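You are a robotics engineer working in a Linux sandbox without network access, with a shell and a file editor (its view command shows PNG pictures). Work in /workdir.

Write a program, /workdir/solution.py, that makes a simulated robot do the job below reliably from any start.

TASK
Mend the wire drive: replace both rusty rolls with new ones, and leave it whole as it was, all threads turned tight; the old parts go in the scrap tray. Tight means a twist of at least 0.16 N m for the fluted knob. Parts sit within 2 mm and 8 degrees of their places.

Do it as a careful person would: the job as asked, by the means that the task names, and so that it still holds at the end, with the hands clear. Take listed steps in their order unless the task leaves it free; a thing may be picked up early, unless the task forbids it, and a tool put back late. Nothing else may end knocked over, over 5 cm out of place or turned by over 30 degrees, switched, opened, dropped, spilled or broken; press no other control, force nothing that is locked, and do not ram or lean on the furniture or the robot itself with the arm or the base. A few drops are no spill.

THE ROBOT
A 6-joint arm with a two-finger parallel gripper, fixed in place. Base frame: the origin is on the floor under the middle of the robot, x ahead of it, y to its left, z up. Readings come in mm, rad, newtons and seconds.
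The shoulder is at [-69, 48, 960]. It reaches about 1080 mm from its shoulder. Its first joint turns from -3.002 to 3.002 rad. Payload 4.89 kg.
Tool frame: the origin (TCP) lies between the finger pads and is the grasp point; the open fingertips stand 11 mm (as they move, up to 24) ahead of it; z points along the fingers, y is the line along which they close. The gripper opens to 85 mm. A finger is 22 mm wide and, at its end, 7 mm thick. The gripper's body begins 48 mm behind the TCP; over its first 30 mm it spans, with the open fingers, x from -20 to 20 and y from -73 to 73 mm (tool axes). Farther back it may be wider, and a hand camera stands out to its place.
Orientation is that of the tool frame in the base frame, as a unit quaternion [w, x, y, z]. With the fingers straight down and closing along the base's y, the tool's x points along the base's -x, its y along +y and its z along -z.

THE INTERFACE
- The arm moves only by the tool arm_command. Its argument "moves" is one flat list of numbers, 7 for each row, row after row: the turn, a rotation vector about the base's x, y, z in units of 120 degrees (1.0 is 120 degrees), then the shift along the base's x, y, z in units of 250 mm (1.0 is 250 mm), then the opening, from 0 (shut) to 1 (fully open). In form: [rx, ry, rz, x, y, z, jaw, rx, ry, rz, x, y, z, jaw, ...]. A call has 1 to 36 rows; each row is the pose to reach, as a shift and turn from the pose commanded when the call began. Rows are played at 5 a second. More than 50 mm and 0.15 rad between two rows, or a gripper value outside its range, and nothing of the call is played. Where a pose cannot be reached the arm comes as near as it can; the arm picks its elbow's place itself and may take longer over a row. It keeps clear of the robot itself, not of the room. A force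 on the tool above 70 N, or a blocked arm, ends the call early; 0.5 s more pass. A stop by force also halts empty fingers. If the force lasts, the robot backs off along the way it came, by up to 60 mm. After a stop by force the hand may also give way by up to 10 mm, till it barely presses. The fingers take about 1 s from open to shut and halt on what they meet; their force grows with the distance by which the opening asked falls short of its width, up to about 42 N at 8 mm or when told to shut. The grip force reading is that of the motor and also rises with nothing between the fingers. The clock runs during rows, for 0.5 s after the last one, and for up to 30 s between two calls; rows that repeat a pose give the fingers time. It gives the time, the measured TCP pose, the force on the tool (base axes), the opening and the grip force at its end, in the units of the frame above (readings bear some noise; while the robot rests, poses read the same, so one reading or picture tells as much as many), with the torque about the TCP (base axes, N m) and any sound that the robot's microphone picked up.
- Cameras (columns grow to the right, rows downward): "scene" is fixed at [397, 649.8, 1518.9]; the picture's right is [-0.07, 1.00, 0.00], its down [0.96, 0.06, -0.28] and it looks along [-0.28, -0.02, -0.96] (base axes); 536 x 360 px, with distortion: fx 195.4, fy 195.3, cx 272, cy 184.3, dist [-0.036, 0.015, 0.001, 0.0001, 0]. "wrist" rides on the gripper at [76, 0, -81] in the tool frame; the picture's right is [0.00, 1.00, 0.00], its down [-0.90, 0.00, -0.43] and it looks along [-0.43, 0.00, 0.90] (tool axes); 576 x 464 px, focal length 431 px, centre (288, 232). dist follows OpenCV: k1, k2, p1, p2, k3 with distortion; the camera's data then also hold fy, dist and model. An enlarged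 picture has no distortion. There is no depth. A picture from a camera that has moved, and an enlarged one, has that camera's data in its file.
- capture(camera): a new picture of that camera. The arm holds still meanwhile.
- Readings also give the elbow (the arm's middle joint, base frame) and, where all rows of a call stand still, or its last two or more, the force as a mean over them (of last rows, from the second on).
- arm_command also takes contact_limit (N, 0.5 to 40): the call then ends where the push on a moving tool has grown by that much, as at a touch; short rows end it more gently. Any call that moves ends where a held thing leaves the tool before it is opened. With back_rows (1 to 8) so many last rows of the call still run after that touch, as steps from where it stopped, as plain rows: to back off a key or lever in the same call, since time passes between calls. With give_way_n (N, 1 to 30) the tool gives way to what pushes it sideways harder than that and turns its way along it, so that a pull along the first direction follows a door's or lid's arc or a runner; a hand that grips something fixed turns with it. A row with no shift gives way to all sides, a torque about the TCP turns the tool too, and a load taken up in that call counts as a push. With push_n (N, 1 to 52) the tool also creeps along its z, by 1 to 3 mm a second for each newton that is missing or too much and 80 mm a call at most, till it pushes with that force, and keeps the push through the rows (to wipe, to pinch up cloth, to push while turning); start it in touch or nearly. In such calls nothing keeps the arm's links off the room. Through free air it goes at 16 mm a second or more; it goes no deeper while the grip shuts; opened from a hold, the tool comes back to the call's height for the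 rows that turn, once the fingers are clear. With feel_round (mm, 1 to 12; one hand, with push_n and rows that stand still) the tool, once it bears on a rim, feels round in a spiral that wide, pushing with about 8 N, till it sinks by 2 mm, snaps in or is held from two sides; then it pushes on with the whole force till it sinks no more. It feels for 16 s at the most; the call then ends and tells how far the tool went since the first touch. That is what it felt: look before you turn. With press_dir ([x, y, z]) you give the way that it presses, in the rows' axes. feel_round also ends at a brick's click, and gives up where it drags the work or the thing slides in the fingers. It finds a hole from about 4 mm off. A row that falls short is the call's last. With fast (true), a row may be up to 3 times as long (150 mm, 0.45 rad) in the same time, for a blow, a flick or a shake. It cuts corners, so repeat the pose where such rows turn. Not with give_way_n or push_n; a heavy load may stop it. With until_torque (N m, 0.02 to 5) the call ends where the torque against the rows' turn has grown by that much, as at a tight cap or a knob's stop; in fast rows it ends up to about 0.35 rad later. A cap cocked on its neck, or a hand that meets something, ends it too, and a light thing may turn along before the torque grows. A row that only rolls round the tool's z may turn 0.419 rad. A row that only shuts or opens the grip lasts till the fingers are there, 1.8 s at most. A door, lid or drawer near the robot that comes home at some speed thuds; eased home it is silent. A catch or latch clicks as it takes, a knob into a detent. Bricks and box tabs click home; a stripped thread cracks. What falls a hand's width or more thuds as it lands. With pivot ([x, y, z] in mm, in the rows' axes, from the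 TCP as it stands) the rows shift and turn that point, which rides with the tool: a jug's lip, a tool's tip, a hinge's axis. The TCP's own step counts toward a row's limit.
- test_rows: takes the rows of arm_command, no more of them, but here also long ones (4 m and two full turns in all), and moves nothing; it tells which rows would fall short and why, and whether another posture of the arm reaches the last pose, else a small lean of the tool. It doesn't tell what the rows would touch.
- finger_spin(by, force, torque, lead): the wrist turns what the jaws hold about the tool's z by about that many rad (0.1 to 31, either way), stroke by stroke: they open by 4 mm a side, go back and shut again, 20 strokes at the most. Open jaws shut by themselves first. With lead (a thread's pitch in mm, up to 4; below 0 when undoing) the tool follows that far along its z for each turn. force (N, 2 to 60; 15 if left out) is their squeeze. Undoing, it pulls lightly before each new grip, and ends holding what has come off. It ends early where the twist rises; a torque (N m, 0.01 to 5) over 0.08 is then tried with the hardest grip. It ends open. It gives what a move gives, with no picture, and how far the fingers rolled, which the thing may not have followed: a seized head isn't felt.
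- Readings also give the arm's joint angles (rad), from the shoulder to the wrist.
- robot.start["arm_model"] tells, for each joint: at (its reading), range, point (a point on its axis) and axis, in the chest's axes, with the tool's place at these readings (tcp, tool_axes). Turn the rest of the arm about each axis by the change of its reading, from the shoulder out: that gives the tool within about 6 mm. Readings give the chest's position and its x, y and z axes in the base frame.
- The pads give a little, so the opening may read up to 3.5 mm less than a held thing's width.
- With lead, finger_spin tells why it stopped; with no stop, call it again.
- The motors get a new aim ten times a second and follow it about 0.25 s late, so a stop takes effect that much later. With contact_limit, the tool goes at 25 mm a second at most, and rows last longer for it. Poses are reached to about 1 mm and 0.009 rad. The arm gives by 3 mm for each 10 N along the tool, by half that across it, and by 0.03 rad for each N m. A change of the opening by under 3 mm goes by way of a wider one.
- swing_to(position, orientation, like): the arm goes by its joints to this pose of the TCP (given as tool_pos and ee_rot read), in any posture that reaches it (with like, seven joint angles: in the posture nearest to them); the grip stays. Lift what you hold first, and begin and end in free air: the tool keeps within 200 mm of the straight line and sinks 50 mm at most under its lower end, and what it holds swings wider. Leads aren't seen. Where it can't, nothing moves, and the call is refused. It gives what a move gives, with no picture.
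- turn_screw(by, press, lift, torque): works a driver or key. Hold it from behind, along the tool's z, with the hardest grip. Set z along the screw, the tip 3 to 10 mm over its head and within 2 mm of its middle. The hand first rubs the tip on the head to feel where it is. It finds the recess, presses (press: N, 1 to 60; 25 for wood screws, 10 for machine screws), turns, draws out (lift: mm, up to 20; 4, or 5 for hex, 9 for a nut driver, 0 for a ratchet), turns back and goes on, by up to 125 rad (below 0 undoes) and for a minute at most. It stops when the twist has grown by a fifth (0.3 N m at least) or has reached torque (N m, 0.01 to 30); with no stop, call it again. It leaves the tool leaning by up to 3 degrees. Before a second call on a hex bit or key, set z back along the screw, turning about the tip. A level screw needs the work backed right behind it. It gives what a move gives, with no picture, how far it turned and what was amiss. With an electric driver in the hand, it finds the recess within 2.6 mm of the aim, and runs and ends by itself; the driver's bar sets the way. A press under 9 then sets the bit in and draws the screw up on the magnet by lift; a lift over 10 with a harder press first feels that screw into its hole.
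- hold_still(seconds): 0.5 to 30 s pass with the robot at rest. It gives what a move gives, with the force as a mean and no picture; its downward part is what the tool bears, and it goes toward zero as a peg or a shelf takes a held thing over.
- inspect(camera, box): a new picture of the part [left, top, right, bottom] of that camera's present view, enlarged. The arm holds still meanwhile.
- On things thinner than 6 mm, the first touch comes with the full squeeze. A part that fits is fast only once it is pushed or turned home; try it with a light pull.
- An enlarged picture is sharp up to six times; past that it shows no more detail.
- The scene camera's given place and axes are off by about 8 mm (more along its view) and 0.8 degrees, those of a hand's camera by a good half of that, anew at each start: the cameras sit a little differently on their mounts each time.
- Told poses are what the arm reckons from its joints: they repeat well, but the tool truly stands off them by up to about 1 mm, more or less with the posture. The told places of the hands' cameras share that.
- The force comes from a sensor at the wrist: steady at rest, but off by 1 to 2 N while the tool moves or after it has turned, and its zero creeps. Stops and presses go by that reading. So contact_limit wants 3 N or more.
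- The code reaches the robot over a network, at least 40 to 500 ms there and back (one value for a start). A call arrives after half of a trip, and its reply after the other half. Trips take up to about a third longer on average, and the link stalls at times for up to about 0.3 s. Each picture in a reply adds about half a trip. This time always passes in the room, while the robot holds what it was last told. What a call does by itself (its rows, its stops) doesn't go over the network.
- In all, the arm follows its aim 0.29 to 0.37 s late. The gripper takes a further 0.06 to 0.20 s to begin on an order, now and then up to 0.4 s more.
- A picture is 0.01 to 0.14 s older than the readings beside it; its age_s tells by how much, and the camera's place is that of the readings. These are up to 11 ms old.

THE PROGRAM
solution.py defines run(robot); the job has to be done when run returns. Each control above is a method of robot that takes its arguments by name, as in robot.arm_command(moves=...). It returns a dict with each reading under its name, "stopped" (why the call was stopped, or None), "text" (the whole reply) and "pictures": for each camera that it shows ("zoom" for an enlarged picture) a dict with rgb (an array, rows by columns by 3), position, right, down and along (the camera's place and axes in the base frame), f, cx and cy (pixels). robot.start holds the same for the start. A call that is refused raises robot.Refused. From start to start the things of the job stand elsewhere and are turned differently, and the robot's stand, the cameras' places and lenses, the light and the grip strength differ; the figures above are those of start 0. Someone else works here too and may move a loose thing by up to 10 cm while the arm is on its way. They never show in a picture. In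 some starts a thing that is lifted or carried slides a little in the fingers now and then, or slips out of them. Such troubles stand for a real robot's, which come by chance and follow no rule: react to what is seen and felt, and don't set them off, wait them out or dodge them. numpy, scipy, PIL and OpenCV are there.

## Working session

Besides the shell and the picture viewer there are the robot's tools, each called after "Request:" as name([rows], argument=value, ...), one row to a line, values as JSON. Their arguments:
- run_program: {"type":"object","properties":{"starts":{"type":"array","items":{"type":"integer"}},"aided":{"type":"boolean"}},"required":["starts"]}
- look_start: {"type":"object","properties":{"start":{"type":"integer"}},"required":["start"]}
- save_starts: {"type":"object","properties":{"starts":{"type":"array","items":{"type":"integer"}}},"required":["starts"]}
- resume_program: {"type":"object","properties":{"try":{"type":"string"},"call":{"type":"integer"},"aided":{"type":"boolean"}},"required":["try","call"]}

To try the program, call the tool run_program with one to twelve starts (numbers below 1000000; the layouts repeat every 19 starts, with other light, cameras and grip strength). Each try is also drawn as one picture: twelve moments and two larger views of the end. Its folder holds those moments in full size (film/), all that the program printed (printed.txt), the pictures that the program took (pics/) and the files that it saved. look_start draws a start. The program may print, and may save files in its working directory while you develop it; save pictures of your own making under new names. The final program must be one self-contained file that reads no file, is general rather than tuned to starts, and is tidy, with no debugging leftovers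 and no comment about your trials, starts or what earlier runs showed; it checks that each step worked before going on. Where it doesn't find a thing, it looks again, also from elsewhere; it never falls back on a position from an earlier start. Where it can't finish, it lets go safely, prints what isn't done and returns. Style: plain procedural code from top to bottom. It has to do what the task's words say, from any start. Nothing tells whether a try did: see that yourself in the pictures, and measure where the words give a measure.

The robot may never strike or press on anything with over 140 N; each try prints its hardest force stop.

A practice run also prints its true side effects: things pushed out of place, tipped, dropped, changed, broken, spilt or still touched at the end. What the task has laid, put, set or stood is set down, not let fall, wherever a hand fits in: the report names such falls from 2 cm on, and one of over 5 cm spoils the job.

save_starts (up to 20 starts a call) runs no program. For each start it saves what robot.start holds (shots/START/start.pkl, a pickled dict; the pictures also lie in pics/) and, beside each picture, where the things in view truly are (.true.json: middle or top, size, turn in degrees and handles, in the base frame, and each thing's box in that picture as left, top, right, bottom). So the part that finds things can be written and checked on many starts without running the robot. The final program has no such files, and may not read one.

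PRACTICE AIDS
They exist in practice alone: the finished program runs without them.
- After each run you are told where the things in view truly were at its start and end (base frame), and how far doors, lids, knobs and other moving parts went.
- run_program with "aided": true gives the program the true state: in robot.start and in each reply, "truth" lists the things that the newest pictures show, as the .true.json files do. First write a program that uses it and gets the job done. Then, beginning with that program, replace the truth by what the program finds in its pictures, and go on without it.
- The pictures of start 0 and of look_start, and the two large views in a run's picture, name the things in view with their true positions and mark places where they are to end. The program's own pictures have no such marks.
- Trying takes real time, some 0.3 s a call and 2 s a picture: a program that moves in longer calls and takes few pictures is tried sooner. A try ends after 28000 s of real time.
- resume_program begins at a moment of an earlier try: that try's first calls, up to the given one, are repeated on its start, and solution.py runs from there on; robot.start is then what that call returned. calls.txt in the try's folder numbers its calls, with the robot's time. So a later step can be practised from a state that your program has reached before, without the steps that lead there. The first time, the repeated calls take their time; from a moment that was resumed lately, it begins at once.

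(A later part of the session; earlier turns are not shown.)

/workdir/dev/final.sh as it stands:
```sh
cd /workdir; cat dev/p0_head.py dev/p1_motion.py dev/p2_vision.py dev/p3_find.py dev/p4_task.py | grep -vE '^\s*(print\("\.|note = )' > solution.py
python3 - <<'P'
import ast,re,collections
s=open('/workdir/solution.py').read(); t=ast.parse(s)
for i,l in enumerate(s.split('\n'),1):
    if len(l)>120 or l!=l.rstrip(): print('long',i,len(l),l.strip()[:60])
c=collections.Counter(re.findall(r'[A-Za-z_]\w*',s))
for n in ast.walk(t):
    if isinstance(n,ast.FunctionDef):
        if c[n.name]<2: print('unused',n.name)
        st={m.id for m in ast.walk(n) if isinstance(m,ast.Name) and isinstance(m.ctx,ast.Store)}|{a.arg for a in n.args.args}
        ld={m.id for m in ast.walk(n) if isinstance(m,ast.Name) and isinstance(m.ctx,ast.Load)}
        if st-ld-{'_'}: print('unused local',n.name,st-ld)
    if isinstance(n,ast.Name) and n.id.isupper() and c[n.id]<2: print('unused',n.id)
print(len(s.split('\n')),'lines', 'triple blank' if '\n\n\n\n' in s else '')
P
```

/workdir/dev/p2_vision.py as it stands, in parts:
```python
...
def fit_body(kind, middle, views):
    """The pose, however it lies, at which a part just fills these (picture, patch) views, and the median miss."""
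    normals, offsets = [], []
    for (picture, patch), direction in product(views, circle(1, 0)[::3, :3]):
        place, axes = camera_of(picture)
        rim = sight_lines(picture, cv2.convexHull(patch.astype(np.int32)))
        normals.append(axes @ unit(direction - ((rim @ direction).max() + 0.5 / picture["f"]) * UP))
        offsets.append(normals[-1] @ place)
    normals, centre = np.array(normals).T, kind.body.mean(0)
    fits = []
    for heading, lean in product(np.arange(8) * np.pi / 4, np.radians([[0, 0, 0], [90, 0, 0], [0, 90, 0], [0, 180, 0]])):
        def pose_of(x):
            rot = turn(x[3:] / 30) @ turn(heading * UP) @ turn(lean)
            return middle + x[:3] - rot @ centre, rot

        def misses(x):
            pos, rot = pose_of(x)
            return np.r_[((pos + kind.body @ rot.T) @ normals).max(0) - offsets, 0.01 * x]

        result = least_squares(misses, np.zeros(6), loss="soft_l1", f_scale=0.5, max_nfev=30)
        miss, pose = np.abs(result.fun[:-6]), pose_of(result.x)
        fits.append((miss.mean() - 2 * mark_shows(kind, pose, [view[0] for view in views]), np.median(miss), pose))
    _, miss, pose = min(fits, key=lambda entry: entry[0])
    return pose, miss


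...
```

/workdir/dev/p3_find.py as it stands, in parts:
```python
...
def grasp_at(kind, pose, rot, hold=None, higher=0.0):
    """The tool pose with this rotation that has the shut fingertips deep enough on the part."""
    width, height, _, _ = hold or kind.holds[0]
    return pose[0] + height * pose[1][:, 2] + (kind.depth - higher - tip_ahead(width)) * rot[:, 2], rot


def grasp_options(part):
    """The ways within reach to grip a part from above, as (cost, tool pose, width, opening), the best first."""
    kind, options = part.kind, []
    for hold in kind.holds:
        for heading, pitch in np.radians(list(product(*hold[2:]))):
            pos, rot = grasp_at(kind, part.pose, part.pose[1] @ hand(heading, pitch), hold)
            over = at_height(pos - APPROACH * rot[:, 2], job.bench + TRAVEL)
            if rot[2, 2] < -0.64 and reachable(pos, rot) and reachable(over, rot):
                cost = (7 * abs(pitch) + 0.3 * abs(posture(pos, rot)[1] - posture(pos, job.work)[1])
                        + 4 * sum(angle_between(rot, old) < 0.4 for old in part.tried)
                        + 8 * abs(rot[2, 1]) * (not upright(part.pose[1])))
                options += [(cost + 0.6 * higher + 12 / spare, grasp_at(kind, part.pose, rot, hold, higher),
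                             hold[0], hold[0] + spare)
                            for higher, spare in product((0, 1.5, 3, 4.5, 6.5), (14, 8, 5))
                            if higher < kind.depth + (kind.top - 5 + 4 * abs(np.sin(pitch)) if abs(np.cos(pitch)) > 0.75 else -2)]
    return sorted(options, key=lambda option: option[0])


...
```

```bash
cd /workdir && python3 - <<'P'
import re
f='dev/p2_vision.py'; s=open(f).read()
a='''    fits = []
    for heading, lean in product(np.arange(8) * np.pi / 4, np.radians([[0, 0, 0], [90, 0, 0], [0, 90, 0], [0, 180, 0]])):
'''
b='''    leans, fits = np.radians([[0, 0, 0], [90, 0, 0], [0, 90, 0], [0, 180, 0]]), []
    for heading, lean in product(np.arange(8) * np.pi / 4, leans):
'''
assert a in s; open(f,'w').write(s.replace(a,b))
f='dev/p3_find.py'; s=open(f).read()
a='''                options += [(cost + 0.6 * higher + 12 / spare, grasp_at(kind, part.pose, rot, hold, higher),
                             hold[0], hold[0] + spare)
                            for higher, spare in product((0, 1.5, 3, 4.5, 6.5), (14, 8, 5))
                            if higher < kind.depth + (kind.top - 5 + 4 * abs(np.sin(pitch)) if abs(np.cos(pitch)) > 0.75 else -2)]
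'''
b='''                highest = kind.depth + (kind.top - 5 + 4 * abs(np.sin(pitch)) if abs(np.cos(pitch)) > 0.75 else -2)
                options += [(cost + 0.6 * higher + 12 / spare, grasp_at(kind, part.pose, rot, hold, higher),
                             hold[0], hold[0] + spare)
                            for higher, spare in product((0, 1.5, 3, 4.5, 6.5), (14, 8, 5)) if higher < highest]
'''
assert a in s; open(f,'w').write(s.replace(a,b))
P
bash dev/final.sh; sed -n 1,420p solution.py
```

```text
1427 lines 
"""Mend the wire drive: take off guard, knobs and collars, swap both rolls, and build it up again.

Lengths are in mm, angles in rad, forces in N. A pose is a pair (position, rotation matrix) in the base frame.
The drive's own frame has its origin on the bench under the guard's middle, x toward the motor and z up.
"""
from contextlib import suppress
from itertools import product
from types import SimpleNamespace

import cv2
import numpy as np
from scipy import ndimage
from scipy.optimize import least_squares
from scipy.spatial.transform import Rotation

UP = np.array([0.0, 0.0, 1.0])
LEVEL = np.eye(3)
FINGERS_DOWN = np.diag([-1.0, 1.0, -1.0])
FULL_GAP = 85.0
APPROACH = 24.0                                         # the straight run of the fingers to a grasp
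MOUNT_DOUBT = np.array([4, 4, 8, 0.01, 0.01, 0.01])     # how far the hand camera may sit off its told place
USUAL_BENCH = 740.0                                     # only aims the first look; the bench is then measured

# Heights over the bench.
BOARD_TOP, PEG_TOP, TRAY_FLOOR, TRAY_RIM, PLATE_TOP, STUD_TOP, TRAVEL = 12.0, 25.0, 4.0, 35.0, 50.0, 90.0, 142.0
# The drive's fixed blocks, as (x from, x to, y from, y to, top): plate, motor, pressure arms, wire guides, gears, pins.
DRIVE_BLOCKS = [(-51, 81, -88, 88, 50), (70, 180, -28, 28, 62), (47, 80, -80, 80, 72), (14, 27, 46, 102, 71),
                (14, 27, -102, -46, 71), (14, 27, -15, 15, 71), (-23, 23, -76, 76, 57),
                (-32, 32, 60, 67, 60), (-32, 32, -67, -60, 60)]
SHAFT_OFFSET = 32.0
PITCH = 1.25                # of the knobs' thread
THREAD_LENGTH = 7.0
TIGHT = 0.32                # N m; the task asks for 0.16 at least
RING = (14.7, 17.5)         # radii of the painted ring on a roll
SIGN_CORNERS = np.array([[8.46, 51.5], [8.46, 33.1], [-8.06, 42.3]])    # a warning triangle on the guard
SIGN_LINE = 1.75

arm = SimpleNamespace(held=None, snapped=False)     # the robot, its last readings, its commanded pose, its hand camera
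job = SimpleNamespace(drive=None, parts=[])         # what is known of the bench and of the things on it


class Mishap(Exception):
    """A step went wrong in a way that another try may put right."""


class Stuck(Exception):
    """The job cannot go on."""


# ---------------------------------------------------------------- geometry

def turn(vector):
    return Rotation.from_rotvec(vector).as_matrix()


def turn_vector(rot):
    return Rotation.from_matrix(rot).as_rotvec()


def angle_between(rot, other):
    return np.linalg.norm(turn_vector(rot @ other.T))


def wrap(angle, period=2 * np.pi):
    return (angle + period / 2) % period - period / 2


def unit(vector):
    return vector / np.maximum(np.linalg.norm(vector, axis=-1, keepdims=True), 1e-9)


def flat_distance(a, b):
    return np.linalg.norm((np.asarray(a) - b)[..., :2], axis=-1)


def at_height(point, z):
    return np.array([point[0], point[1], z])


def lean_of(axis):
    """The rotation vector that takes the vertical to this axis."""
    return unit(np.cross(UP, axis)) * np.arccos(np.clip(axis[2], -1, 1))


def upright(axes):
    return axes[2, 2] > 0.75


def hand(heading, pitch=0.0):
    """Fingers down, the camera looking toward the heading; pitch swings the fingertips that way."""
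    return turn(heading * UP) @ turn([0, -pitch, 0]) @ FINGERS_DOWN


def heading_and_lean(rot):
    lean = lean_of(-rot[:, 2])
    plumb = turn(-lean) @ rot
    return np.arctan2(-plumb[1, 0], -plumb[0, 0]), lean


def on_drive(x, y, z=0.0):
    return job.drive[0] + job.drive[1] @ [x, y, z]


def from_drive(point):
    return (point - job.drive[0]) @ job.drive[1]


def over_drive(point):
    x, y, _ = from_drive(point)
    return DRIVE_BLOCKS[0][0] < x < DRIVE_BLOCKS[0][1] and abs(y) < DRIVE_BLOCKS[0][3]


def tip_ahead(gap):
    """How far the fingertips stand ahead of the TCP at this opening."""
    return np.sqrt(57.15 ** 2 - (gap / 2 - 4.9) ** 2) - 33.0


# ---------------------------------------------------------------- the arm

def set_up_arm(robot):
    """Take the arm's measures, its pose and the hand camera's mount from the start readings."""
    model = robot.start["arm_model"]
    point, side = np.array(model["point"]), np.array(model["axis"][1])
    tool_z = np.array(model["axis"][6])
    arm.robot, arm.reading = robot, robot.start
    arm.base = np.array(robot.start["chest position"]) + point[0]
    arm.length = sum(np.linalg.norm(np.cross(point[i + 1] - point[i], side)) for i in (2, 3))
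    arm.sideways = (point[5] - point[0]) @ side
    arm.wrist_link = np.linalg.norm(np.cross(point[6] - point[5], tool_z))
    arm.tool_link = (np.array(model["tcp"]) - point[5]) @ tool_z
    arm.roll_limit = model["range"][6][1] - 0.2
    arm.pos, arm.rot = tool_pose()
    arm.gap = FULL_GAP
    arm.camera = robot.start["pictures"]["wrist"]
    arm.mount = {key: arm.rot.T @ arm.camera[key] for key in ("right", "down", "along")}
    arm.camera_at = arm.rot.T @ (arm.camera["position"] - arm.pos)
    arm.camera_error = np.zeros(6)


def tool_pose():
    w, x, y, z = arm.reading["ee_rot"]
    return np.array(arm.reading["tool_pos"], float), Rotation.from_quat([x, y, z, w]).as_matrix()


def posture(pos, rot):
    """For a tool pose: the first and last joints' angles, the arm's stretch (1 is straight) and its wrist's height."""
    wrist = pos - arm.tool_link * rot[:, 2] - arm.base
    swing = np.arctan2(wrist[1], wrist[0]) - np.arcsin(np.clip(arm.sideways / np.hypot(*wrist[:2]), -1, 1))
    side = np.array([-np.sin(swing), np.cos(swing), 0.0])
    outward = unit(np.cross(rot[:, 2], side))
    forearm_end = wrist - arm.sideways * side - arm.wrist_link * outward
    return (swing, np.arctan2(outward @ rot[:, 1], -outward @ rot[:, 0]),
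            np.linalg.norm(forearm_end) / arm.length, arm.base[2] + forearm_end[2])


def reachable(pos, rot):
    """Whether the arm gets there with its forearm well above all that stands on the bench."""
    _, roll, stretch, height = posture(pos, rot)
    return 0.18 < stretch < 0.985 and abs(roll) < arm.roll_limit + 0.12 and height > job.bench + STUD_TOP + 70


def outward_heading(point):
    return posture(point, FINGERS_DOWN)[0]


def steps_between(start, end, step, turn_step):
    """Poses from start to end, turning the way round that the wrist joint allows."""
    (heading0, lean0), (heading1, lean1) = heading_and_lean(start[1]), heading_and_lean(end[1])
    (swing0, roll0, *_), (swing1, roll1, *_) = posture(*start), posture(*end)
    by_joints = wrap(swing1 - swing0) - (roll1 - roll0)
    spin = by_joints + wrap(heading1 - heading0 - by_joints)
    angle = np.hypot(spin, np.linalg.norm(lean1 - lean0))
    count = int(np.ceil(max(np.linalg.norm(end[0] - start[0]) / step, angle / turn_step, 1)))
    return [(start[0] + f * (end[0] - start[0]), turn(lean0 + f * (lean1 - lean0)) @ hand(heading0 + f * spin))
            for f in np.arange(1, count + 1) / count]


def send(rows, **options):
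    """One call with rows of (position, rotation, gap); keeps track of the commanded pose. False if it was stopped."""
    moves = [np.r_[turn_vector(rot @ arm.rot.T) / np.radians(120), (pos - arm.pos) / 250, gap / FULL_GAP]
             for pos, rot, gap in rows]
    arm.reading = arm.robot.arm_command(moves=np.ravel(moves).tolist(), **options)
    arm.pos, arm.rot, arm.gap = rows[-1]
    arm.snapped |= "heard: snap" in arm.reading["text"]
    if arm.reading["stopped"] or "push_n" in options:
        arm.pos, arm.rot = tool_pose()
    return not arm.reading["stopped"]


def play(rows, **options):
    """Play any number of rows, and see that a carried part is still in the fingers. False if it was stopped."""
    done = all(send(rows[first:first + 36], **options) for first in range(0, len(rows), 36))
    if arm.held and not done:
        send([(arm.pos, arm.rot, arm.gap)] * 2)
    if arm.held and not gripped(arm.width):
        part = let_go_of()
        part.lost = True
        raise Mishap(f"the {part.kind.name} left the fingers")
    return done


def gripped(width):
    return -3.6 < arm.reading["finger_gap"] - width < 2.5


def carried_pose():
    """Where the held part is, going by how it was last seen in the hand."""
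    pos, rot = tool_pose()
    return pos + rot @ arm.in_hand[0], rot @ arm.in_hand[1]


def carried_body(rot):
    """The held part's shape, measured from the TCP, for this rotation of the tool."""
    return (arm.in_hand[0] + arm.held.kind.body @ arm.in_hand[1].T) @ rot.T


def note_in_hand(part, pose):
    pos, rot = tool_pose()
    arm.held, arm.in_hand, arm.width = part, (rot.T @ (pose[0] - pos), rot.T @ pose[1]), arm.reading["finger_gap"]


def let_go_of():
    """Book the held part as lying where it now is."""
    part, arm.held.pose, arm.held = arm.held, carried_pose(), None
    return part


def set_gap(gap):
    play([(arm.pos, arm.rot, gap)] * 2)


def move(*poses, gap=None, step=45.0):
    """Go through free air by way of these poses, and see that the last one is reached."""
    gap = arm.gap if gap is None else gap
    for goals in (poses, poses[-1:]):
        path = [(arm.pos, arm.rot)]
        for pose in goals:
            path += steps_between(path[-1], pose, step, 0.13)
        if not play([(pos, rot, gap) for pos, rot in path[1:] + path[-1:]]):
            break
        pos, rot = tool_pose()
        off, askew = pos - arm.pos, turn_vector(rot @ arm.rot.T)
        if np.linalg.norm(off) < 2 and np.linalg.norm(askew) < 0.025:
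            arm.pos, arm.rot = arm.pos + off / 4, turn(askew / 4) @ arm.rot
            return
        arm.pos, arm.rot = pos, rot
    raise Mishap("the arm did not get to its goal")


def travel(pose, gap=None):
    """Go to a pose over the top of everything on the bench."""
    height = job.bench + TRAVEL
    corners = [(at_height(pos, height), rot) for pos, rot in ((arm.pos, arm.rot), pose) if pos[2] < height - 2]
    move(*[corner for corner in corners for _ in range(2)], pose, gap=gap)


def creep(goal, limit=5.0, slow=8.0):
    """Go straight to the goal, the last stretch slowly, and stop at a touch. True if nothing was touched."""
    start, rot = arm.pos, arm.rot
    length, way = np.linalg.norm(goal - start), unit(goal - start)
    marks = np.r_[np.arange(0, length - slow, 4.0), np.arange(max(length - slow, 0), length, 2.0), length][1:]
    free = play([(start + mark * way, rot, arm.gap) for mark in marks], contact_limit=limit)
    if not free:
        arm.pos, arm.rot = start + way * (way @ (arm.pos - start)), rot
    return free


def roll_to(angle, rise=0.0, **options):
    """Roll the upright tool till the last joint has this angle, then let it rise."""
    by = arm.reading["joint angles"][6] - angle
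    turns = np.linspace(0, by, int(abs(by) / 0.41) + 2)[1:]
    rows = [(arm.pos, turn(part * UP) @ arm.rot, arm.gap) for part in turns]
    return play(rows + [(arm.pos + rise * UP, rows[-1][1], arm.gap)], **options)


def twist():
    """The torque about the vertical, as a mean of a few readings."""
    readings = [arm.reading] + [arm.robot.hold_still(seconds=0.5) for _ in range(2)]
    return np.mean([reading["torque"][2] for reading in readings])


# ---------------------------------------------------------------- pictures

def camera_of(picture, error=None):
    """Place and axes (right, down, along) of a picture's camera, the hand camera's corrected by its calibration."""
    axes = np.column_stack([picture["right"], picture["down"], picture["along"]])
    if "dist" in picture:
        return np.array(picture["position"]), axes
    error = arm.camera_error if error is None else error
    return picture["position"] + axes @ error[:3], axes @ turn(error[3:])


def lens_of(picture):
    matrix = [[picture["f"], 0, picture["cx"] - 0.5], [0, picture.get("fy", picture["f"]), picture["cy"] - 0.5], UP]
    return np.array(matrix, float), np.array(picture.get("dist", np.zeros(5)), float)


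def project(picture, points):
    """Pixels at which a hand camera's picture shows these points."""
    place, axes = camera_of(picture)
    local = (points - place) @ axes
    return picture["f"] * local[..., :2] / np.maximum(local[..., 2:], 1.0) + lens_of(picture)[0][:2, 2]


def sight_lines(picture, pixels):
    """Directions of these pixels in the camera's own axes."""
    plain = cv2.undistortPoints(np.reshape(pixels, (-1, 1, 2)).astype(float), *lens_of(picture))[:, 0]
    return np.column_stack([plain, np.ones(len(plain))])


def back_project(picture, pixels, z):
    place, axes = camera_of(picture)
    rays = sight_lines(picture, pixels) @ axes.T
    return place + rays * (z - place[2]) / np.minimum(rays[:, 2:], -1e-3)


def sample(picture, image, points, outside=np.nan, order=1):
    """Values of a one-channel image at the places where its picture shows these points."""
    pixels = project(picture, points)
    return ndimage.map_coordinates(image, [pixels[..., 1], pixels[..., 0]], order=order, cval=outside)


def snap(target=None, half=0.0):
    """A picture from the hand camera; with a target, one enlarged to about half mm on each side of it."""
    if target is None:
        return arm.robot.capture(camera="wrist")["pictures"]["wrist"]
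    pos, rot = tool_pose()
    view = {**arm.camera, "position": pos + rot @ arm.camera_at, **{key: rot @ axis for key, axis in arm.mount.items()}}
    size = np.array(view["rgb"].shape[1::-1])
    reach = size * min(view["f"] * half / np.linalg.norm(target - view["position"]) / size[1], 0.45)
    middle = np.clip(project(view, target), reach, size - reach)
    box = np.r_[middle - reach, middle + reach].round().astype(int).tolist()
    return arm.robot.inspect(camera="wrist", box=box)["pictures"]["zoom"]


def look_at(target, distance, swing=0.0, pitch=0.0, half=None):
    """A picture of the target from this distance; None if out of reach or behind the drive, where the leaflet is."""
    for lean in np.arange(pitch, 0.7, 0.05):
        rot = hand(outward_heading(target) + swing, lean)
        pos = target - rot @ (arm.camera_at + distance * arm.mount["along"])
        if reachable(pos, rot) and not (job.drive and from_drive(pos)[0] > 90):
            with suppress(Mishap):
                travel((pos, rot), FULL_GAP)
            return snap(target, half) if half else snap()
    return None


def level_grid(centre, half, step):
    span = np.arange(-half, half + step / 2, step)
    return centre + np.stack(np.meshgrid(span, span, [0.0]), -1)[:, :, 0]


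def colours(picture, blur=0.8):
    return cv2.split(cv2.GaussianBlur(picture["rgb"].astype(np.float32), (0, 0), blur))


def yellowness(picture):
    r, g, b = colours(picture)
    return np.minimum(2 * g - r - b, r - b) / (r + g + b + 30)


def blueness(picture):
    r, g, b = colours(picture)
    return (b - np.maximum(r, g)) / (r + g + b + 30)


def redness(picture):
    r, g, b = colours(picture)
    return (r - g - 1.5 * np.abs(g - b)) / (r + g + b + 30)


def darkness(picture):
    r, g, _ = colours(picture)
    return -(r + g) / 510


def blackness(picture):
    channels = colours(picture)
    return -np.log(3 * np.max(channels, 0) - 2 * np.min(channels, 0) + 20) / 4


def steel(picture):
    r, g, b = colours(picture)
    total = r + g + b
    return (r - b < 0.08 * total) & (g - np.maximum(r, b) < 0.03 * total) & (total > 0.35 * np.median(total))


def rust(picture):
    r, g, b = colours(picture, 1.2)
    total, red = r + g + b, (r - g) / (r + g + b + 1)
    return (total < 0.7 * np.median(total)) & (red > np.median(red) + 0.02) & (g - b > 0.03 * total)


def surfaces(picture):
    """Masks of the bare bench and of the green board, leaving out the corners where the open fingers show."""
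    r, g, b = colours(picture, 1.0)
    total = r + g + b + 15
    rows, columns = np.indices(r.shape)
    clear = (np.abs(columns - picture["cx"]) < 0.27 * picture["f"]) | (rows - picture["cy"] < 0.08 * picture["f"])
    wood = ((r - b) / total > 0.1) & (np.minimum(r - g, g - b) > 0.2 * (r - b)) & (yellowness(picture) < 0.05)
    return wood & clear, ((g - np.maximum(r, b)) / total > 0.04) & clear


def blobs(mask, least=12):
    """Pixel lists of the mask's connected patches."""
    labels, _ = ndimage.label(mask, np.ones((3, 3)))
    patches = [np.argwhere(labels[box] == i + 1)[:, ::-1] + [box[1].start, box[0].start]
               for i, box in enumerate(ndimage.find_objects(labels))]
    return [patch for patch in patches if len(patch) >= least]


def bounding_box(points):
    """Middle, long side, short side and the long side's heading of level points."""
    middle, (a, b), angle = cv2.minAreaRect(points[:, :2].astype(np.float32))
    return at_height(middle, points[0, 2]), max(a, b), min(a, b), np.radians(angle + 90 * (b > a))


# ---------------------------------------------------------------- fitting outlines
# An outline has one row (x, y, z, nx, ny) for each edge point, in the thing's own axes. The thing's
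# colour fades along the level normal (nx, ny).
```

```bash
cd /workdir && sed -n 420,860p solution.py
```

```text
# colour fades along the level normal (nx, ny).

def circle(radius, z, sign=1, facing=0.0, arc=2 * np.pi):
    angle = facing + np.arange(-arc / 2, arc / 2, 0.1)
    c, s = np.cos(angle), np.sin(angle)
    return np.column_stack([radius * c, radius * s, np.full_like(c, z), sign * c, sign * s])


def lathe(*profile):
    """Points round a turned body with this profile of (radius, z)."""
    return np.vstack([circle(radius, z)[::2, :3] for radius, z in profile])


def roll_outline(_):
    return np.vstack([circle(RING[1], 6), circle(RING[0], 6, -1)])


def collar_outline(facing):
    return np.vstack([circle(13.3, 3.2, 1, facing + np.pi, np.pi), circle(13.5, -4.2, 1, facing, np.pi)])


def knob_outline(facing):
    return np.vstack([circle(12.6, 5.2, 1, facing + np.pi, np.pi), circle(13.2, -7.5, 1, facing, np.pi)])


def guard_outline(_):
    rows = []
    for corners in (SIGN_CORNERS, -SIGN_CORNERS):
        for a, b in zip(corners, np.roll(corners, -1, 0)):
            across = unit(np.array([b[1] - a[1], a[0] - b[0]]))
            rows += [[*(a + f * (b - a) + side * across * SIGN_LINE / 2), 0, *(side * across)]
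                     for f in np.linspace(0.22, 0.78, 7) for side in (1, -1)]
    return np.array(rows)


def match_edges(kind, pose, picture, image, reach):
    """The outline's points that have an edge of the image within reach, and the sight lines of those edges."""
    eye = (camera_of(picture)[0] - pose[0]) @ pose[1]
    outline = kind.outline(np.arctan2(eye[1], eye[0]))
    points = pose[0] + outline[:, :3] @ pose[1].T
    normals = outline[:, 3:] @ pose[1][:, :2].T
    pixel = np.linalg.norm(eye) / picture["f"]
    shifts, half = np.linspace(-reach, reach, 61), max(pixel, reach / 15, 0.25)
    before, after = (sample(picture, image, points[:, None] + (shifts + side)[:, None] * normals[:, None])
                     for side in (-half, half))
    fade = ndimage.gaussian_filter1d(np.nan_to_num(before - after), 15 * pixel / reach, axis=1)
    best = fade.argmax(1)
    good = (fade.max(1) > kind.contrast) & (best > 0) & (best < len(shifts) - 1)
    lines = sight_lines(picture, project(picture, points + shifts[best, None] * normals))
    return outline[good], lines[good], len(outline)


def edge_misses(pose, picture, outline, lines, error):
    place, axes = camera_of(picture, error)
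    eye, rays = (place - pose[0]) @ pose[1], lines @ axes.T @ pose[1]
    hits = eye + rays * (outline[:, 2:3] - eye[2]) / rays[:, 2:]
    return np.sum((hits[:, :2] - outline[:, :2]) * outline[:, 3:], 1)


def fit(kind, guesses, pictures, freedom, reaches, axes=LEVEL, calibrate=False):
    """Fit a thing's pose to its edges in the pictures; gives the pose and the share of the outline that was found.

    There is a guess for each picture. freedom tells how far the first may be off: three shifts along the axes
    and three turns about them. With calibrate, the hand camera's error on its mount is fitted as well.
    """
    images = [kind.colour(picture) for picture in pictures]

    def unpack(x):
        step = x[:6] * freedom
        error = x[6:] * MOUNT_DOUBT if calibrate else None
        return (guesses[0][0] + axes @ step[:3], turn(axes @ step[3:]) @ guesses[0][1]), error

    def misses(x):
        pose, error = unpack(x)
        return np.concatenate([edge_misses(pose, picture, outline, lines, error)
                               for picture, (outline, lines, _) in zip(pictures, matches)])

    def costs(x):
        miss = misses(x)
        return np.r_[miss / np.sqrt(1 + np.abs(miss) / (0.12 * reach)) / 0.5, x]

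    x = np.r_[np.zeros(6), arm.camera_error / MOUNT_DOUBT] if calibrate else np.zeros(6)
    poses = guesses
    for reach in reaches:
        matches = [match_edges(kind, *view, reach) for view in zip(poses, pictures, images)]
        x = least_squares(costs, x, method="lm", xtol=1e-4, ftol=1e-5).x
        poses = [unpack(x)[0]] * len(pictures)
        if calibrate:
            arm.camera_error = unpack(x)[1]
    return poses[0], np.sum(np.abs(misses(x)) < kind.roughness) / sum(count for _, _, count in matches)


def mark_shows(kind, pose, pictures):
    """Over 0 if the pictures show a part's dark mark where this pose has it, under 0 if they should and do not."""
    if kind.mark is None:
        return 0.0
    facing, least, depth, *rings = kind.mark
    scores = []
    for picture in pictures:
        if facing * unit(camera_of(picture)[0] - pose[0]) @ pose[1][:, 2] > least:
            mark, around = (0.01 - sample(picture, darkness(picture), pose[0] + ring @ pose[1].T, -1) for ring in rings)
            scores.append(np.clip(np.log(np.percentile(around, 20) / mark.mean()) / depth, 0, 1) - 0.5)
    return np.mean(scores or [0.0])


def fit_body(kind, middle, views):
    """The pose, however it lies, at which a part just fills these (picture, patch) views, and the median miss."""
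    normals, offsets = [], []
    for (picture, patch), direction in product(views, circle(1, 0)[::3, :3]):
        place, axes = camera_of(picture)
        rim = sight_lines(picture, cv2.convexHull(patch.astype(np.int32)))
        normals.append(axes @ unit(direction - ((rim @ direction).max() + 0.5 / picture["f"]) * UP))
        offsets.append(normals[-1] @ place)
    normals, centre = np.array(normals).T, kind.body.mean(0)
    leans, fits = np.radians([[0, 0, 0], [90, 0, 0], [0, 90, 0], [0, 180, 0]]), []
    for heading, lean in product(np.arange(8) * np.pi / 4, leans):
        def pose_of(x):
            rot = turn(x[3:] / 30) @ turn(heading * UP) @ turn(lean)
            return middle + x[:3] - rot @ centre, rot

        def misses(x):
            pos, rot = pose_of(x)
            return np.r_[((pos + kind.body @ rot.T) @ normals).max(0) - offsets, 0.01 * x]

        result = least_squares(misses, np.zeros(6), loss="soft_l1", f_scale=0.5, max_nfev=30)
        miss, pose = np.abs(result.fun[:-6]), pose_of(result.x)
        fits.append((miss.mean() - 2 * mark_shows(kind, pose, [view[0] for view in views]), np.median(miss), pose))
    _, miss, pose = min(fits, key=lambda entry: entry[0])
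    return pose, miss


# ---------------------------------------------------------------- the kinds of part
# body: its convex shape; foot, top: its underside and top from its origin; seat: its origin's height on the drive.
# holds: ways to grip it, as (width, height, headings, pitches), the usual one first, whose width is the part's;
# depth: how far the fingertips go past that height; probe: the opening with which its top is felt.
# colour, outline: what its edges are found in and where; contrast, roughness: how strong and how true they are;
# levels: thresholds of that colour; mask: where a picture may show any of it;
# mark: a dark spot that tells its top from its underside, as (face, least cosine of view, depth, spot, surroundings).

ALL_ROUND = range(0, 360, 10)
UPRIGHT, ON_SIDE, OVERTURNED = (0, 9, -9, 18, -18, 26, -26, 33, -33), (-55, -64, -73, -82, -90), (-145, -154, -163)

GUARD = SimpleNamespace(
    name="guard", body=np.array(list(product((-29., 29.), (-60., 60.), (-52., 0.)))), foot=52.0, top=16.0, seat=102.0,
    width=14.0, depth=5.0, probe=3.0,
    holds=[(14.0, 8.5, (90, -90), UPRIGHT[:5]), (44.0, 14.5, (0, 180), ON_SIDE), (14.0, 14.5, (90, -90), ON_SIDE[:3]),
           (58.0, -40.0, (90, -90), OVERTURNED)],
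    colour=darkness, outline=guard_outline, contrast=0.05, roughness=0.7,
    mask=lambda picture: yellowness(picture) > 0.08, mark=(1, -0.1, 1.2, lathe((2, 10)), lathe((27, -3))))
KNOB = SimpleNamespace(
    name="knob", body=lathe((13.2, -8), (13.2, 4.3), (9, 6.6), (4, 7.8)), foot=8.0, top=8.0, seat=86.0,
    width=26.6, depth=5.5, probe=6.0, holds=[(26.6, 0.0, ALL_ROUND, UPRIGHT + ON_SIDE + (-110, -128) + OVERTURNED)],
    colour=blackness, outline=knob_outline, contrast=0.04, roughness=1.0, levels=(-1.2, -1.12),
    mask=lambda picture: blackness(picture) > -1.15, mark=(-1, 0.35, 0.6, lathe((1.5, -8)), lathe((7.5, -8))))
COLLAR = SimpleNamespace(
    name="collar", body=lathe((13.5, -4), (13.5, 4)), foot=4.0, top=4.0, seat=74.0,
    width=27.0, depth=2.8, probe=17.0, holds=[(27.0, 0.0, ALL_ROUND, UPRIGHT + ON_SIDE)],
    colour=yellowness, outline=collar_outline, contrast=0.025, roughness=0.7, levels=(0.04, 0.08),
    mask=lambda picture: yellowness(picture) > 0.05, mark=None)
ROLL = SimpleNamespace(
    name="new roll", body=lathe((20, -6), (20, 6)), foot=6.0, top=6.0, seat=64.0,
    width=40.0, depth=4.3, probe=22.0, holds=[(40.0, 0.0, ALL_ROUND, UPRIGHT + ON_SIDE)],
    colour=blueness, outline=roll_outline, contrast=0.015, roughness=0.7, levels=(0.035, 0.09), mask=steel, mark=None)
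RUSTY = SimpleNamespace(**dict(vars(ROLL), name="rusty roll", colour=blackness, levels=(-1.2, -1.12), mask=rust))


# ---------------------------------------------------------------- finding things in pictures

def spot_guard(picture, z):
    """Best match of the guard's two warning signs on the level z: its score and the guard's pose."""
    yellow = yellowness(picture) > 0.09
    best = 0.0, None
    for patch in blobs(yellow, 600):
        middle, long_side, _, _ = bounding_box(back_project(picture, patch, z))
        if not 70 < long_side < 220:
            continue
        grid = level_grid(middle, 95, 1.0)
        light = -sample(picture, darkness(picture), grid, 0.0)
        around = ndimage.grey_closing(light, 5)
        lines = (around - light) / (around + 0.05) * ndimage.maximum_filter(sample(picture, yellow, grid, 0, 0), 5)
        for heading in np.radians(np.arange(0, 180, 2)):
            corners = SIGN_CORNERS @ turn(heading * UP)[:2, :2].T
            template = np.zeros((113, 113), np.uint8)
            cv2.polylines(template, np.round(16 * (56 + np.array([corners, -corners]))).astype(np.int32),
                          True, 255, 1, cv2.LINE_AA, 4)
            scores = cv2.matchTemplate(lines.astype(np.float32) + 0.02,
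                                       cv2.GaussianBlur(template.astype(np.float32), (0, 0), 0.8), cv2.TM_CCORR_NORMED)
            _, score, _, (column, row) = cv2.minMaxLoc(scores)
            if score > best[0]:
                best = score, (grid[row + 56, column + 56], turn(heading * UP))
    return best


def see_guard(picture, heights):
    """The guard's pose if the picture shows it with its top near one of these heights."""
    score, pose = max((spot_guard(picture, z) for z in heights), key=lambda match: match[0])
    if score < 0.45:
        return None
    pose, share = fit(GUARD, [pose], [picture], [6, 6, 15, 0.01, 0.01, 0.06], (2.5, 2, 1.2))
    return pose if share > 0.7 else None


def same_way_round(pose, other):
    """The guard looks alike from both ends: give its pose the way round that is nearer to the other."""
    return pose if pose[1][:, 0] @ other[1][:, 0] > 0 else (pose[0], pose[1] @ turn(np.pi * UP))


def unbooked(kind, picture):
    """Mask of the pixels that show no known part which could be taken for one of this kind."""
    mask = np.ones(picture["rgb"].shape[:2], np.uint8)
    for part in job.parts:
        if not part.lost and (part.kind is kind or not part.seated):
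            pixels = project(picture, part.pose[0] + 1.12 * kind.body @ part.pose[1].T)
            cv2.fillConvexPoly(mask, cv2.convexHull(pixels.astype(np.int32)), 0)
    return mask > 0


def see_parts(kind, picture):
    """Poses of the parts of one kind that a picture shows, on the bench or on the drive."""
    if kind is GUARD:
        pose = see_guard(picture, job.bench + np.linspace(GUARD.foot, GUARD.seat + 15, 6))
        return [pose] if pose else []
    image, found = np.where(unbooked(kind, picture), kind.colour(picture), -np.inf), []
    for patch, floor in product([patch for level in kind.levels for patch in blobs(image > level, 30)], (4, 60)):
        z = job.bench + floor + kind.foot
        middle, long_side, short_side, _ = bounding_box(back_project(picture, patch, z))
        sized = 0.65 < long_side / kind.width < 1.9 and 0.45 < short_side / kind.width < 1.3
        if sized and (floor < PLATE_TOP or over_drive(middle)):
            lean = 0.4 if kind.outline is roll_outline else 0.1
            found.append(fit(kind, [(middle, LEVEL)], [picture], [8, 8, 8, lean, lean, 0], (7, 4, 2)))
    poses = []
    for pose, share in sorted(found, key=lambda match: -match[1]):
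        if share > 0.55 and all(np.linalg.norm(pose[0] - other[0]) > 12 for other in poses):
            poses.append(pose)
    return poses


def see_patches(kind, picture, near):
    """Patches of a part's colour and size, each with its place on the bench or the drive, the nearest first."""
    size, found = np.ptp(kind.body, axis=0), []
    mask = ndimage.binary_closing(kind.mask(picture), iterations=2) & unbooked(kind, picture)
    thin = 3.2 * picture["f"] / (picture["position"][2] - job.bench) if kind is KNOB else 2
    core = ndimage.distance_transform_edt(mask) > thin
    for patch in blobs(mask & (ndimage.distance_transform_edt(~core) <= thin + 1)):
        high, low = (bounding_box(back_project(picture, patch, job.bench + z + size[0] / 2)) for z in (PLATE_TOP, 0))
        middle, long_side, _, _ = high if over_drive(high[0]) else low
        if 0.7 < long_side / size[1] < 1.9:
            found.append((middle, patch))
    return sorted(found, key=lambda entry: flat_distance(entry[0], near))


def see_tray(picture):
    """The scrap tray's pose, x along its short side, if the picture shows the whole of it."""
    for patch in blobs(redness(picture) > 0.15, 2000):
        middle, long_side, short_side, heading = bounding_box(back_project(picture, patch, job.bench + 0.8 * TRAY_RIM))
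        if 150 < long_side < 190 and 110 < short_side < 150:
            across = outward_heading(middle) + wrap(heading + np.pi / 2 - outward_heading(middle), np.pi)
            return at_height(middle, job.bench), turn(across * UP)
    return None


# ---------------------------------------------------------------- finding things on the bench

def places_for_the_drive():
    """Where to look for the drive: at yellow patches in the scene picture, then all round the robot's front."""
    picture = arm.robot.capture(camera="scene")["pictures"]["scene"]
    z = USUAL_BENCH + GUARD.seat
    strength, places = yellowness(picture), []
    for patch in blobs(strength > 0.1, 15):
        middle, long_side, _, _ = bounding_box(back_project(picture, patch, z - 15))
        if 50 < long_side < 300 and 350 < flat_distance(middle, arm.base) < 950:
            places.append((strength[patch[:, 1], patch[:, 0]].sum(), at_height(middle, z)))
    sweep = [at_height(arm.base + turn(angle * UP) @ [650, 0, 0], z) for angle in np.arange(-1.4, 1.8, 0.35)]
    return [place for _, place in sorted(places, key=lambda entry: -entry[0])[:3]] + sweep


def find_guard_on_drive():
    for place in places_for_the_drive():
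        while abs(swing := wrap(outward_heading(place) - outward_heading(arm.pos))) > 1.3:
            round_base = turn(np.sign(swing) * 0.8 * UP)
            move((arm.base + round_base @ (arm.pos - arm.base), round_base @ arm.rot))
        picture = look_at(place, 320)
        pose = picture and see_guard(picture, place[2] + np.arange(-60, 61, 15))
        if pose:
            return pose, picture
    raise Mishap("the wire drive was not found")


def measure_drive():
    """Find the drive, calibrate the hand camera on the guard's warning signs and feel the guard's height."""
    job.bench = USUAL_BENCH
    guard, first = find_guard_on_drive()
    motor = np.array([[x, y, -50] for x in range(90, 150, 10) for y in (-10, 0, 10)])
    ends = [guard, (guard[0], guard[1] @ turn(np.pi * UP))]
    guard = max(ends, key=lambda end: sample(first, darkness(first), end[0] + motor @ end[1].T, -0.25).mean())
    job.bench = guard[0][2] - GUARD.seat
    outward = outward_heading(guard[0])
    aside = wrap(turn_vector(guard[1])[2] + np.pi / 2 - outward, np.pi)
    pictures = [first]
    for swing in (None, np.clip(aside - np.sign(aside) * np.pi, -2.6, 2.6), aside):
        if swing is not None:
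            travel((guard[0] + 62 * UP, hand(outward + swing)))
        picture = look_at(guard[0], 200, pitch=-0.4) if swing is None else snap()
        seen = picture and see_guard(picture, guard[0][2] + np.array([-8, 0, 8]))
        if seen:
            guesses = [(guard[0], turn(turn_vector(guard[1]) * UP))] * len(pictures) + [same_way_round(seen, guard)]
            pictures.append(picture)
            guard, _ = fit(GUARD, guesses, pictures, [20, 20, 30, 0, 0, 0.1], (1.2, 1), calibrate=True)
    job.work = hand(outward + wrap(turn_vector(guard[1])[2] + np.pi / 2 - outward, np.pi))
    job.bench = guard[0][2] - GUARD.seat
    felt = feel_top(GUARD, guard[0])
    guesses = [(guard[0] + felt * UP, guard[1])] + [guard] * (len(pictures) - 1)
    guard, share = fit(GUARD, guesses, pictures, [20, 20, 0, 0, 0, 0.1], (1.2, 1), calibrate=True)
    if len(pictures) < 4 or share < 0.8 or abs(felt) > 3.5:
        arm.camera_error = np.zeros(6)
        raise Mishap("the views of the guard do not agree")
    job.bench = guard[0][2] - GUARD.seat
    job.drive = at_height(guard[0], job.bench), guard[1]


def bench_places():
    """Points from which the hand camera covers the bench round the drive, the likeliest first."""
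    return [on_drive(x, y) for x, y in ((-90, -170), (-150, 40), (-20, 170), (-50, 340), (110, 300), (-20, 520),
                                        (-240, 280), (-240, -120), (-120, -400), (90, -250))]


def survey_bench():
    """Note the bare bench, the tray and the new rolls."""
    job.grid = level_grid(job.drive[0], 500, 4.0)
    job.bare = np.zeros(job.grid.shape[:2], bool)
    job.tray, rolls = None, []
    for count, place in enumerate(bench_places()):
        if count >= 3 and job.tray and len(rolls) >= 2:
            break
        picture = look_at(place, 400, pitch=-0.25)
        if picture:
            job.bare |= sample(picture, ndimage.binary_opening(surfaces(picture)[0], iterations=2), job.grid, 0, 0)
            job.tray = job.tray or see_tray(picture)
            for pose in see_parts(ROLL, picture):
                if pose[0][2] < job.bench + 40 and all(flat_distance(pose[0], other[0]) > 25 for other in rolls):
                    rolls.append(pose)
    if not job.tray or len(rolls) < 2:
        raise Mishap("the scrap tray or a new roll was not found")
    return rolls


def is_another(part, point):
    """Whether a sighting is a like part, the drive's pinion or brass wire guide, or what has twice misled the hand."""
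    known = [other.pose[0] for other in job.parts if other.kind is part.kind and not other.lost]
    known += [on_drive(0, 0, 55), on_drive(20, 0, 64)]
    return sum(np.linalg.norm((point - place) * [1, 1, 0.5]) < 12 for place in 2 * known + part.doubted) >= 2


def close_look(part, rough):
    """Measure an upright part from two sides; gives its pose and the pictures, or None."""
    kind, views = part.kind, []
    for swing in (0.6, -0.6, 1.5, -1.5):
        picture = look_at(rough[0], 260, swing, half=None if kind is GUARD else 75)
        seen = [pose for pose in (see_parts(kind, picture) if picture else [])
                if flat_distance(pose[0], rough[0]) < 30 and not is_another(part, pose[0])]
        if seen:
            rough = same_way_round(min(seen, key=lambda pose: np.linalg.norm(pose[0] - rough[0])), rough)
            views.append((rough, picture))
        if len(views) == 2:
            guesses, pictures = zip(*views)
            pose, share = fit(kind, guesses, pictures, [10, 10, 20, 0.6, 0.6, 0.1 * (kind is GUARD)], (2, 1.5, 1.2))
            overturned = pose[0] - 2 * UP, pose[1] @ FINGERS_DOWN
            if kind is KNOB and (share < 0.8 or pose[1][2, 2] < 0.97 or mark_shows(kind, overturned, pictures) > -0.25):
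                return look_all_round(part, pose[0])
            return (settled(kind, pose), pictures) if share > 0.55 else None
        if swing < 0 and not views:
            break
    return None


def look_all_round(part, middle):
    """Measure a part that may have toppled by its shape from all sides; gives its pose and the pictures, or None."""
    kind = part.kind
    distance, half = (330, None) if kind is GUARD else (260, 75)
    pictures = list(filter(None, [look_at(middle, distance, swing, half=half) for swing in (2.0, 0.6, -0.6, -2.0)]))
    views = [(picture, patch) for picture in pictures for place, patch in see_patches(kind, picture, middle)[:1]
             if flat_distance(place, middle) < np.ptp(kind.body[:, 0])]
    if len(views) < max(len(pictures) - 1, 2):
        return None
    pose, miss = fit_body(kind, middle, views)
    if kind.mark is None and pose[1][:, 2] @ (UP - 0.2 * unit(pose[0] - arm.base)) < 0:
        pose = pose[0], pose[1] @ FINGERS_DOWN
    if miss > (2.0 if kind is GUARD else 1.3) or is_another(part, pose[0]):
        return None
    return settled(kind, pose), pictures


def settled(kind, pose):
    """A part that is seen nearly flat on the bench, the board or the drive's plate does lie flat on it."""
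    for floor in (0, BOARD_TOP, PLATE_TOP):
        z = job.bench + floor + kind.foot
        lean = lean_of(pose[1][:, 2] * np.sign(pose[1][2, 2]))
        if abs(pose[0][2] - z) < 3.5 and np.linalg.norm(lean) < (0.4 if kind in (KNOB, COLLAR) else 0.05):
            return at_height(pose[0], z), turn(-lean) @ pose[1]
    return pose


def search_at(part, place):
    """Look over one place for a lost part and measure what looks like it; gives its pose and pictures, or None."""
    picture = look_at(place, 380, pitch=-0.25)
    if not picture:
        return None
    for pose in sorted(see_parts(part.kind, picture), key=lambda pose: flat_distance(pose[0], part.pose[0])):
        if not is_another(part, pose[0]) and (result := close_look(part, same_way_round(pose, part.pose))):
            return result
    for middle, _ in see_patches(part.kind, picture, part.pose[0])[:3]:
        if not is_another(part, middle) and (result := look_all_round(part, middle)):
            return result
    return None


def locate(part):
    """Find a loose part: where it was last, round that place, then all over the bench. Notes what lies near it."""
    last = at_height(part.pose[0], job.bench + 10)
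    expected, part.lost = not part.lost, True
    result = (expected and close_look(part, part.pose)) or search_at(part, last) or look_all_round(part, last)
    ring = [last + turn(angle * UP) @ [150, 0, 0] for angle in outward_heading(last) + np.pi / 2 * np.arange(1, 5)]
    for place in ring + bench_places():
        result = result or search_at(part, place)
    if not result:
        trouble, part.doubted = Mishap if part.doubted else Stuck, []
        raise trouble(f"the {part.kind.name} was not found")
    part.pose, part.lost = result[0], False
    part.near = relief(part, result[1])


# ---------------------------------------------------------------- room for the fingers

def relief(part, pictures):
    """Points on top of what lies round a part: each column is as high as no picture sees the ground through it."""
    grid = level_grid(at_height(part.pose[0], job.bench), 60, 1.5)
    height, solid = np.zeros(grid.shape[:2]), np.ones(grid.shape[:2], bool)
    masks = [surfaces(picture) for picture in pictures]
    for z in np.arange(0, 27, 2.0):
        for picture, (wood, green) in zip(pictures, masks):
            ground = wood if z <= BOARD_TOP else ndimage.binary_closing(wood | green, iterations=3)
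```

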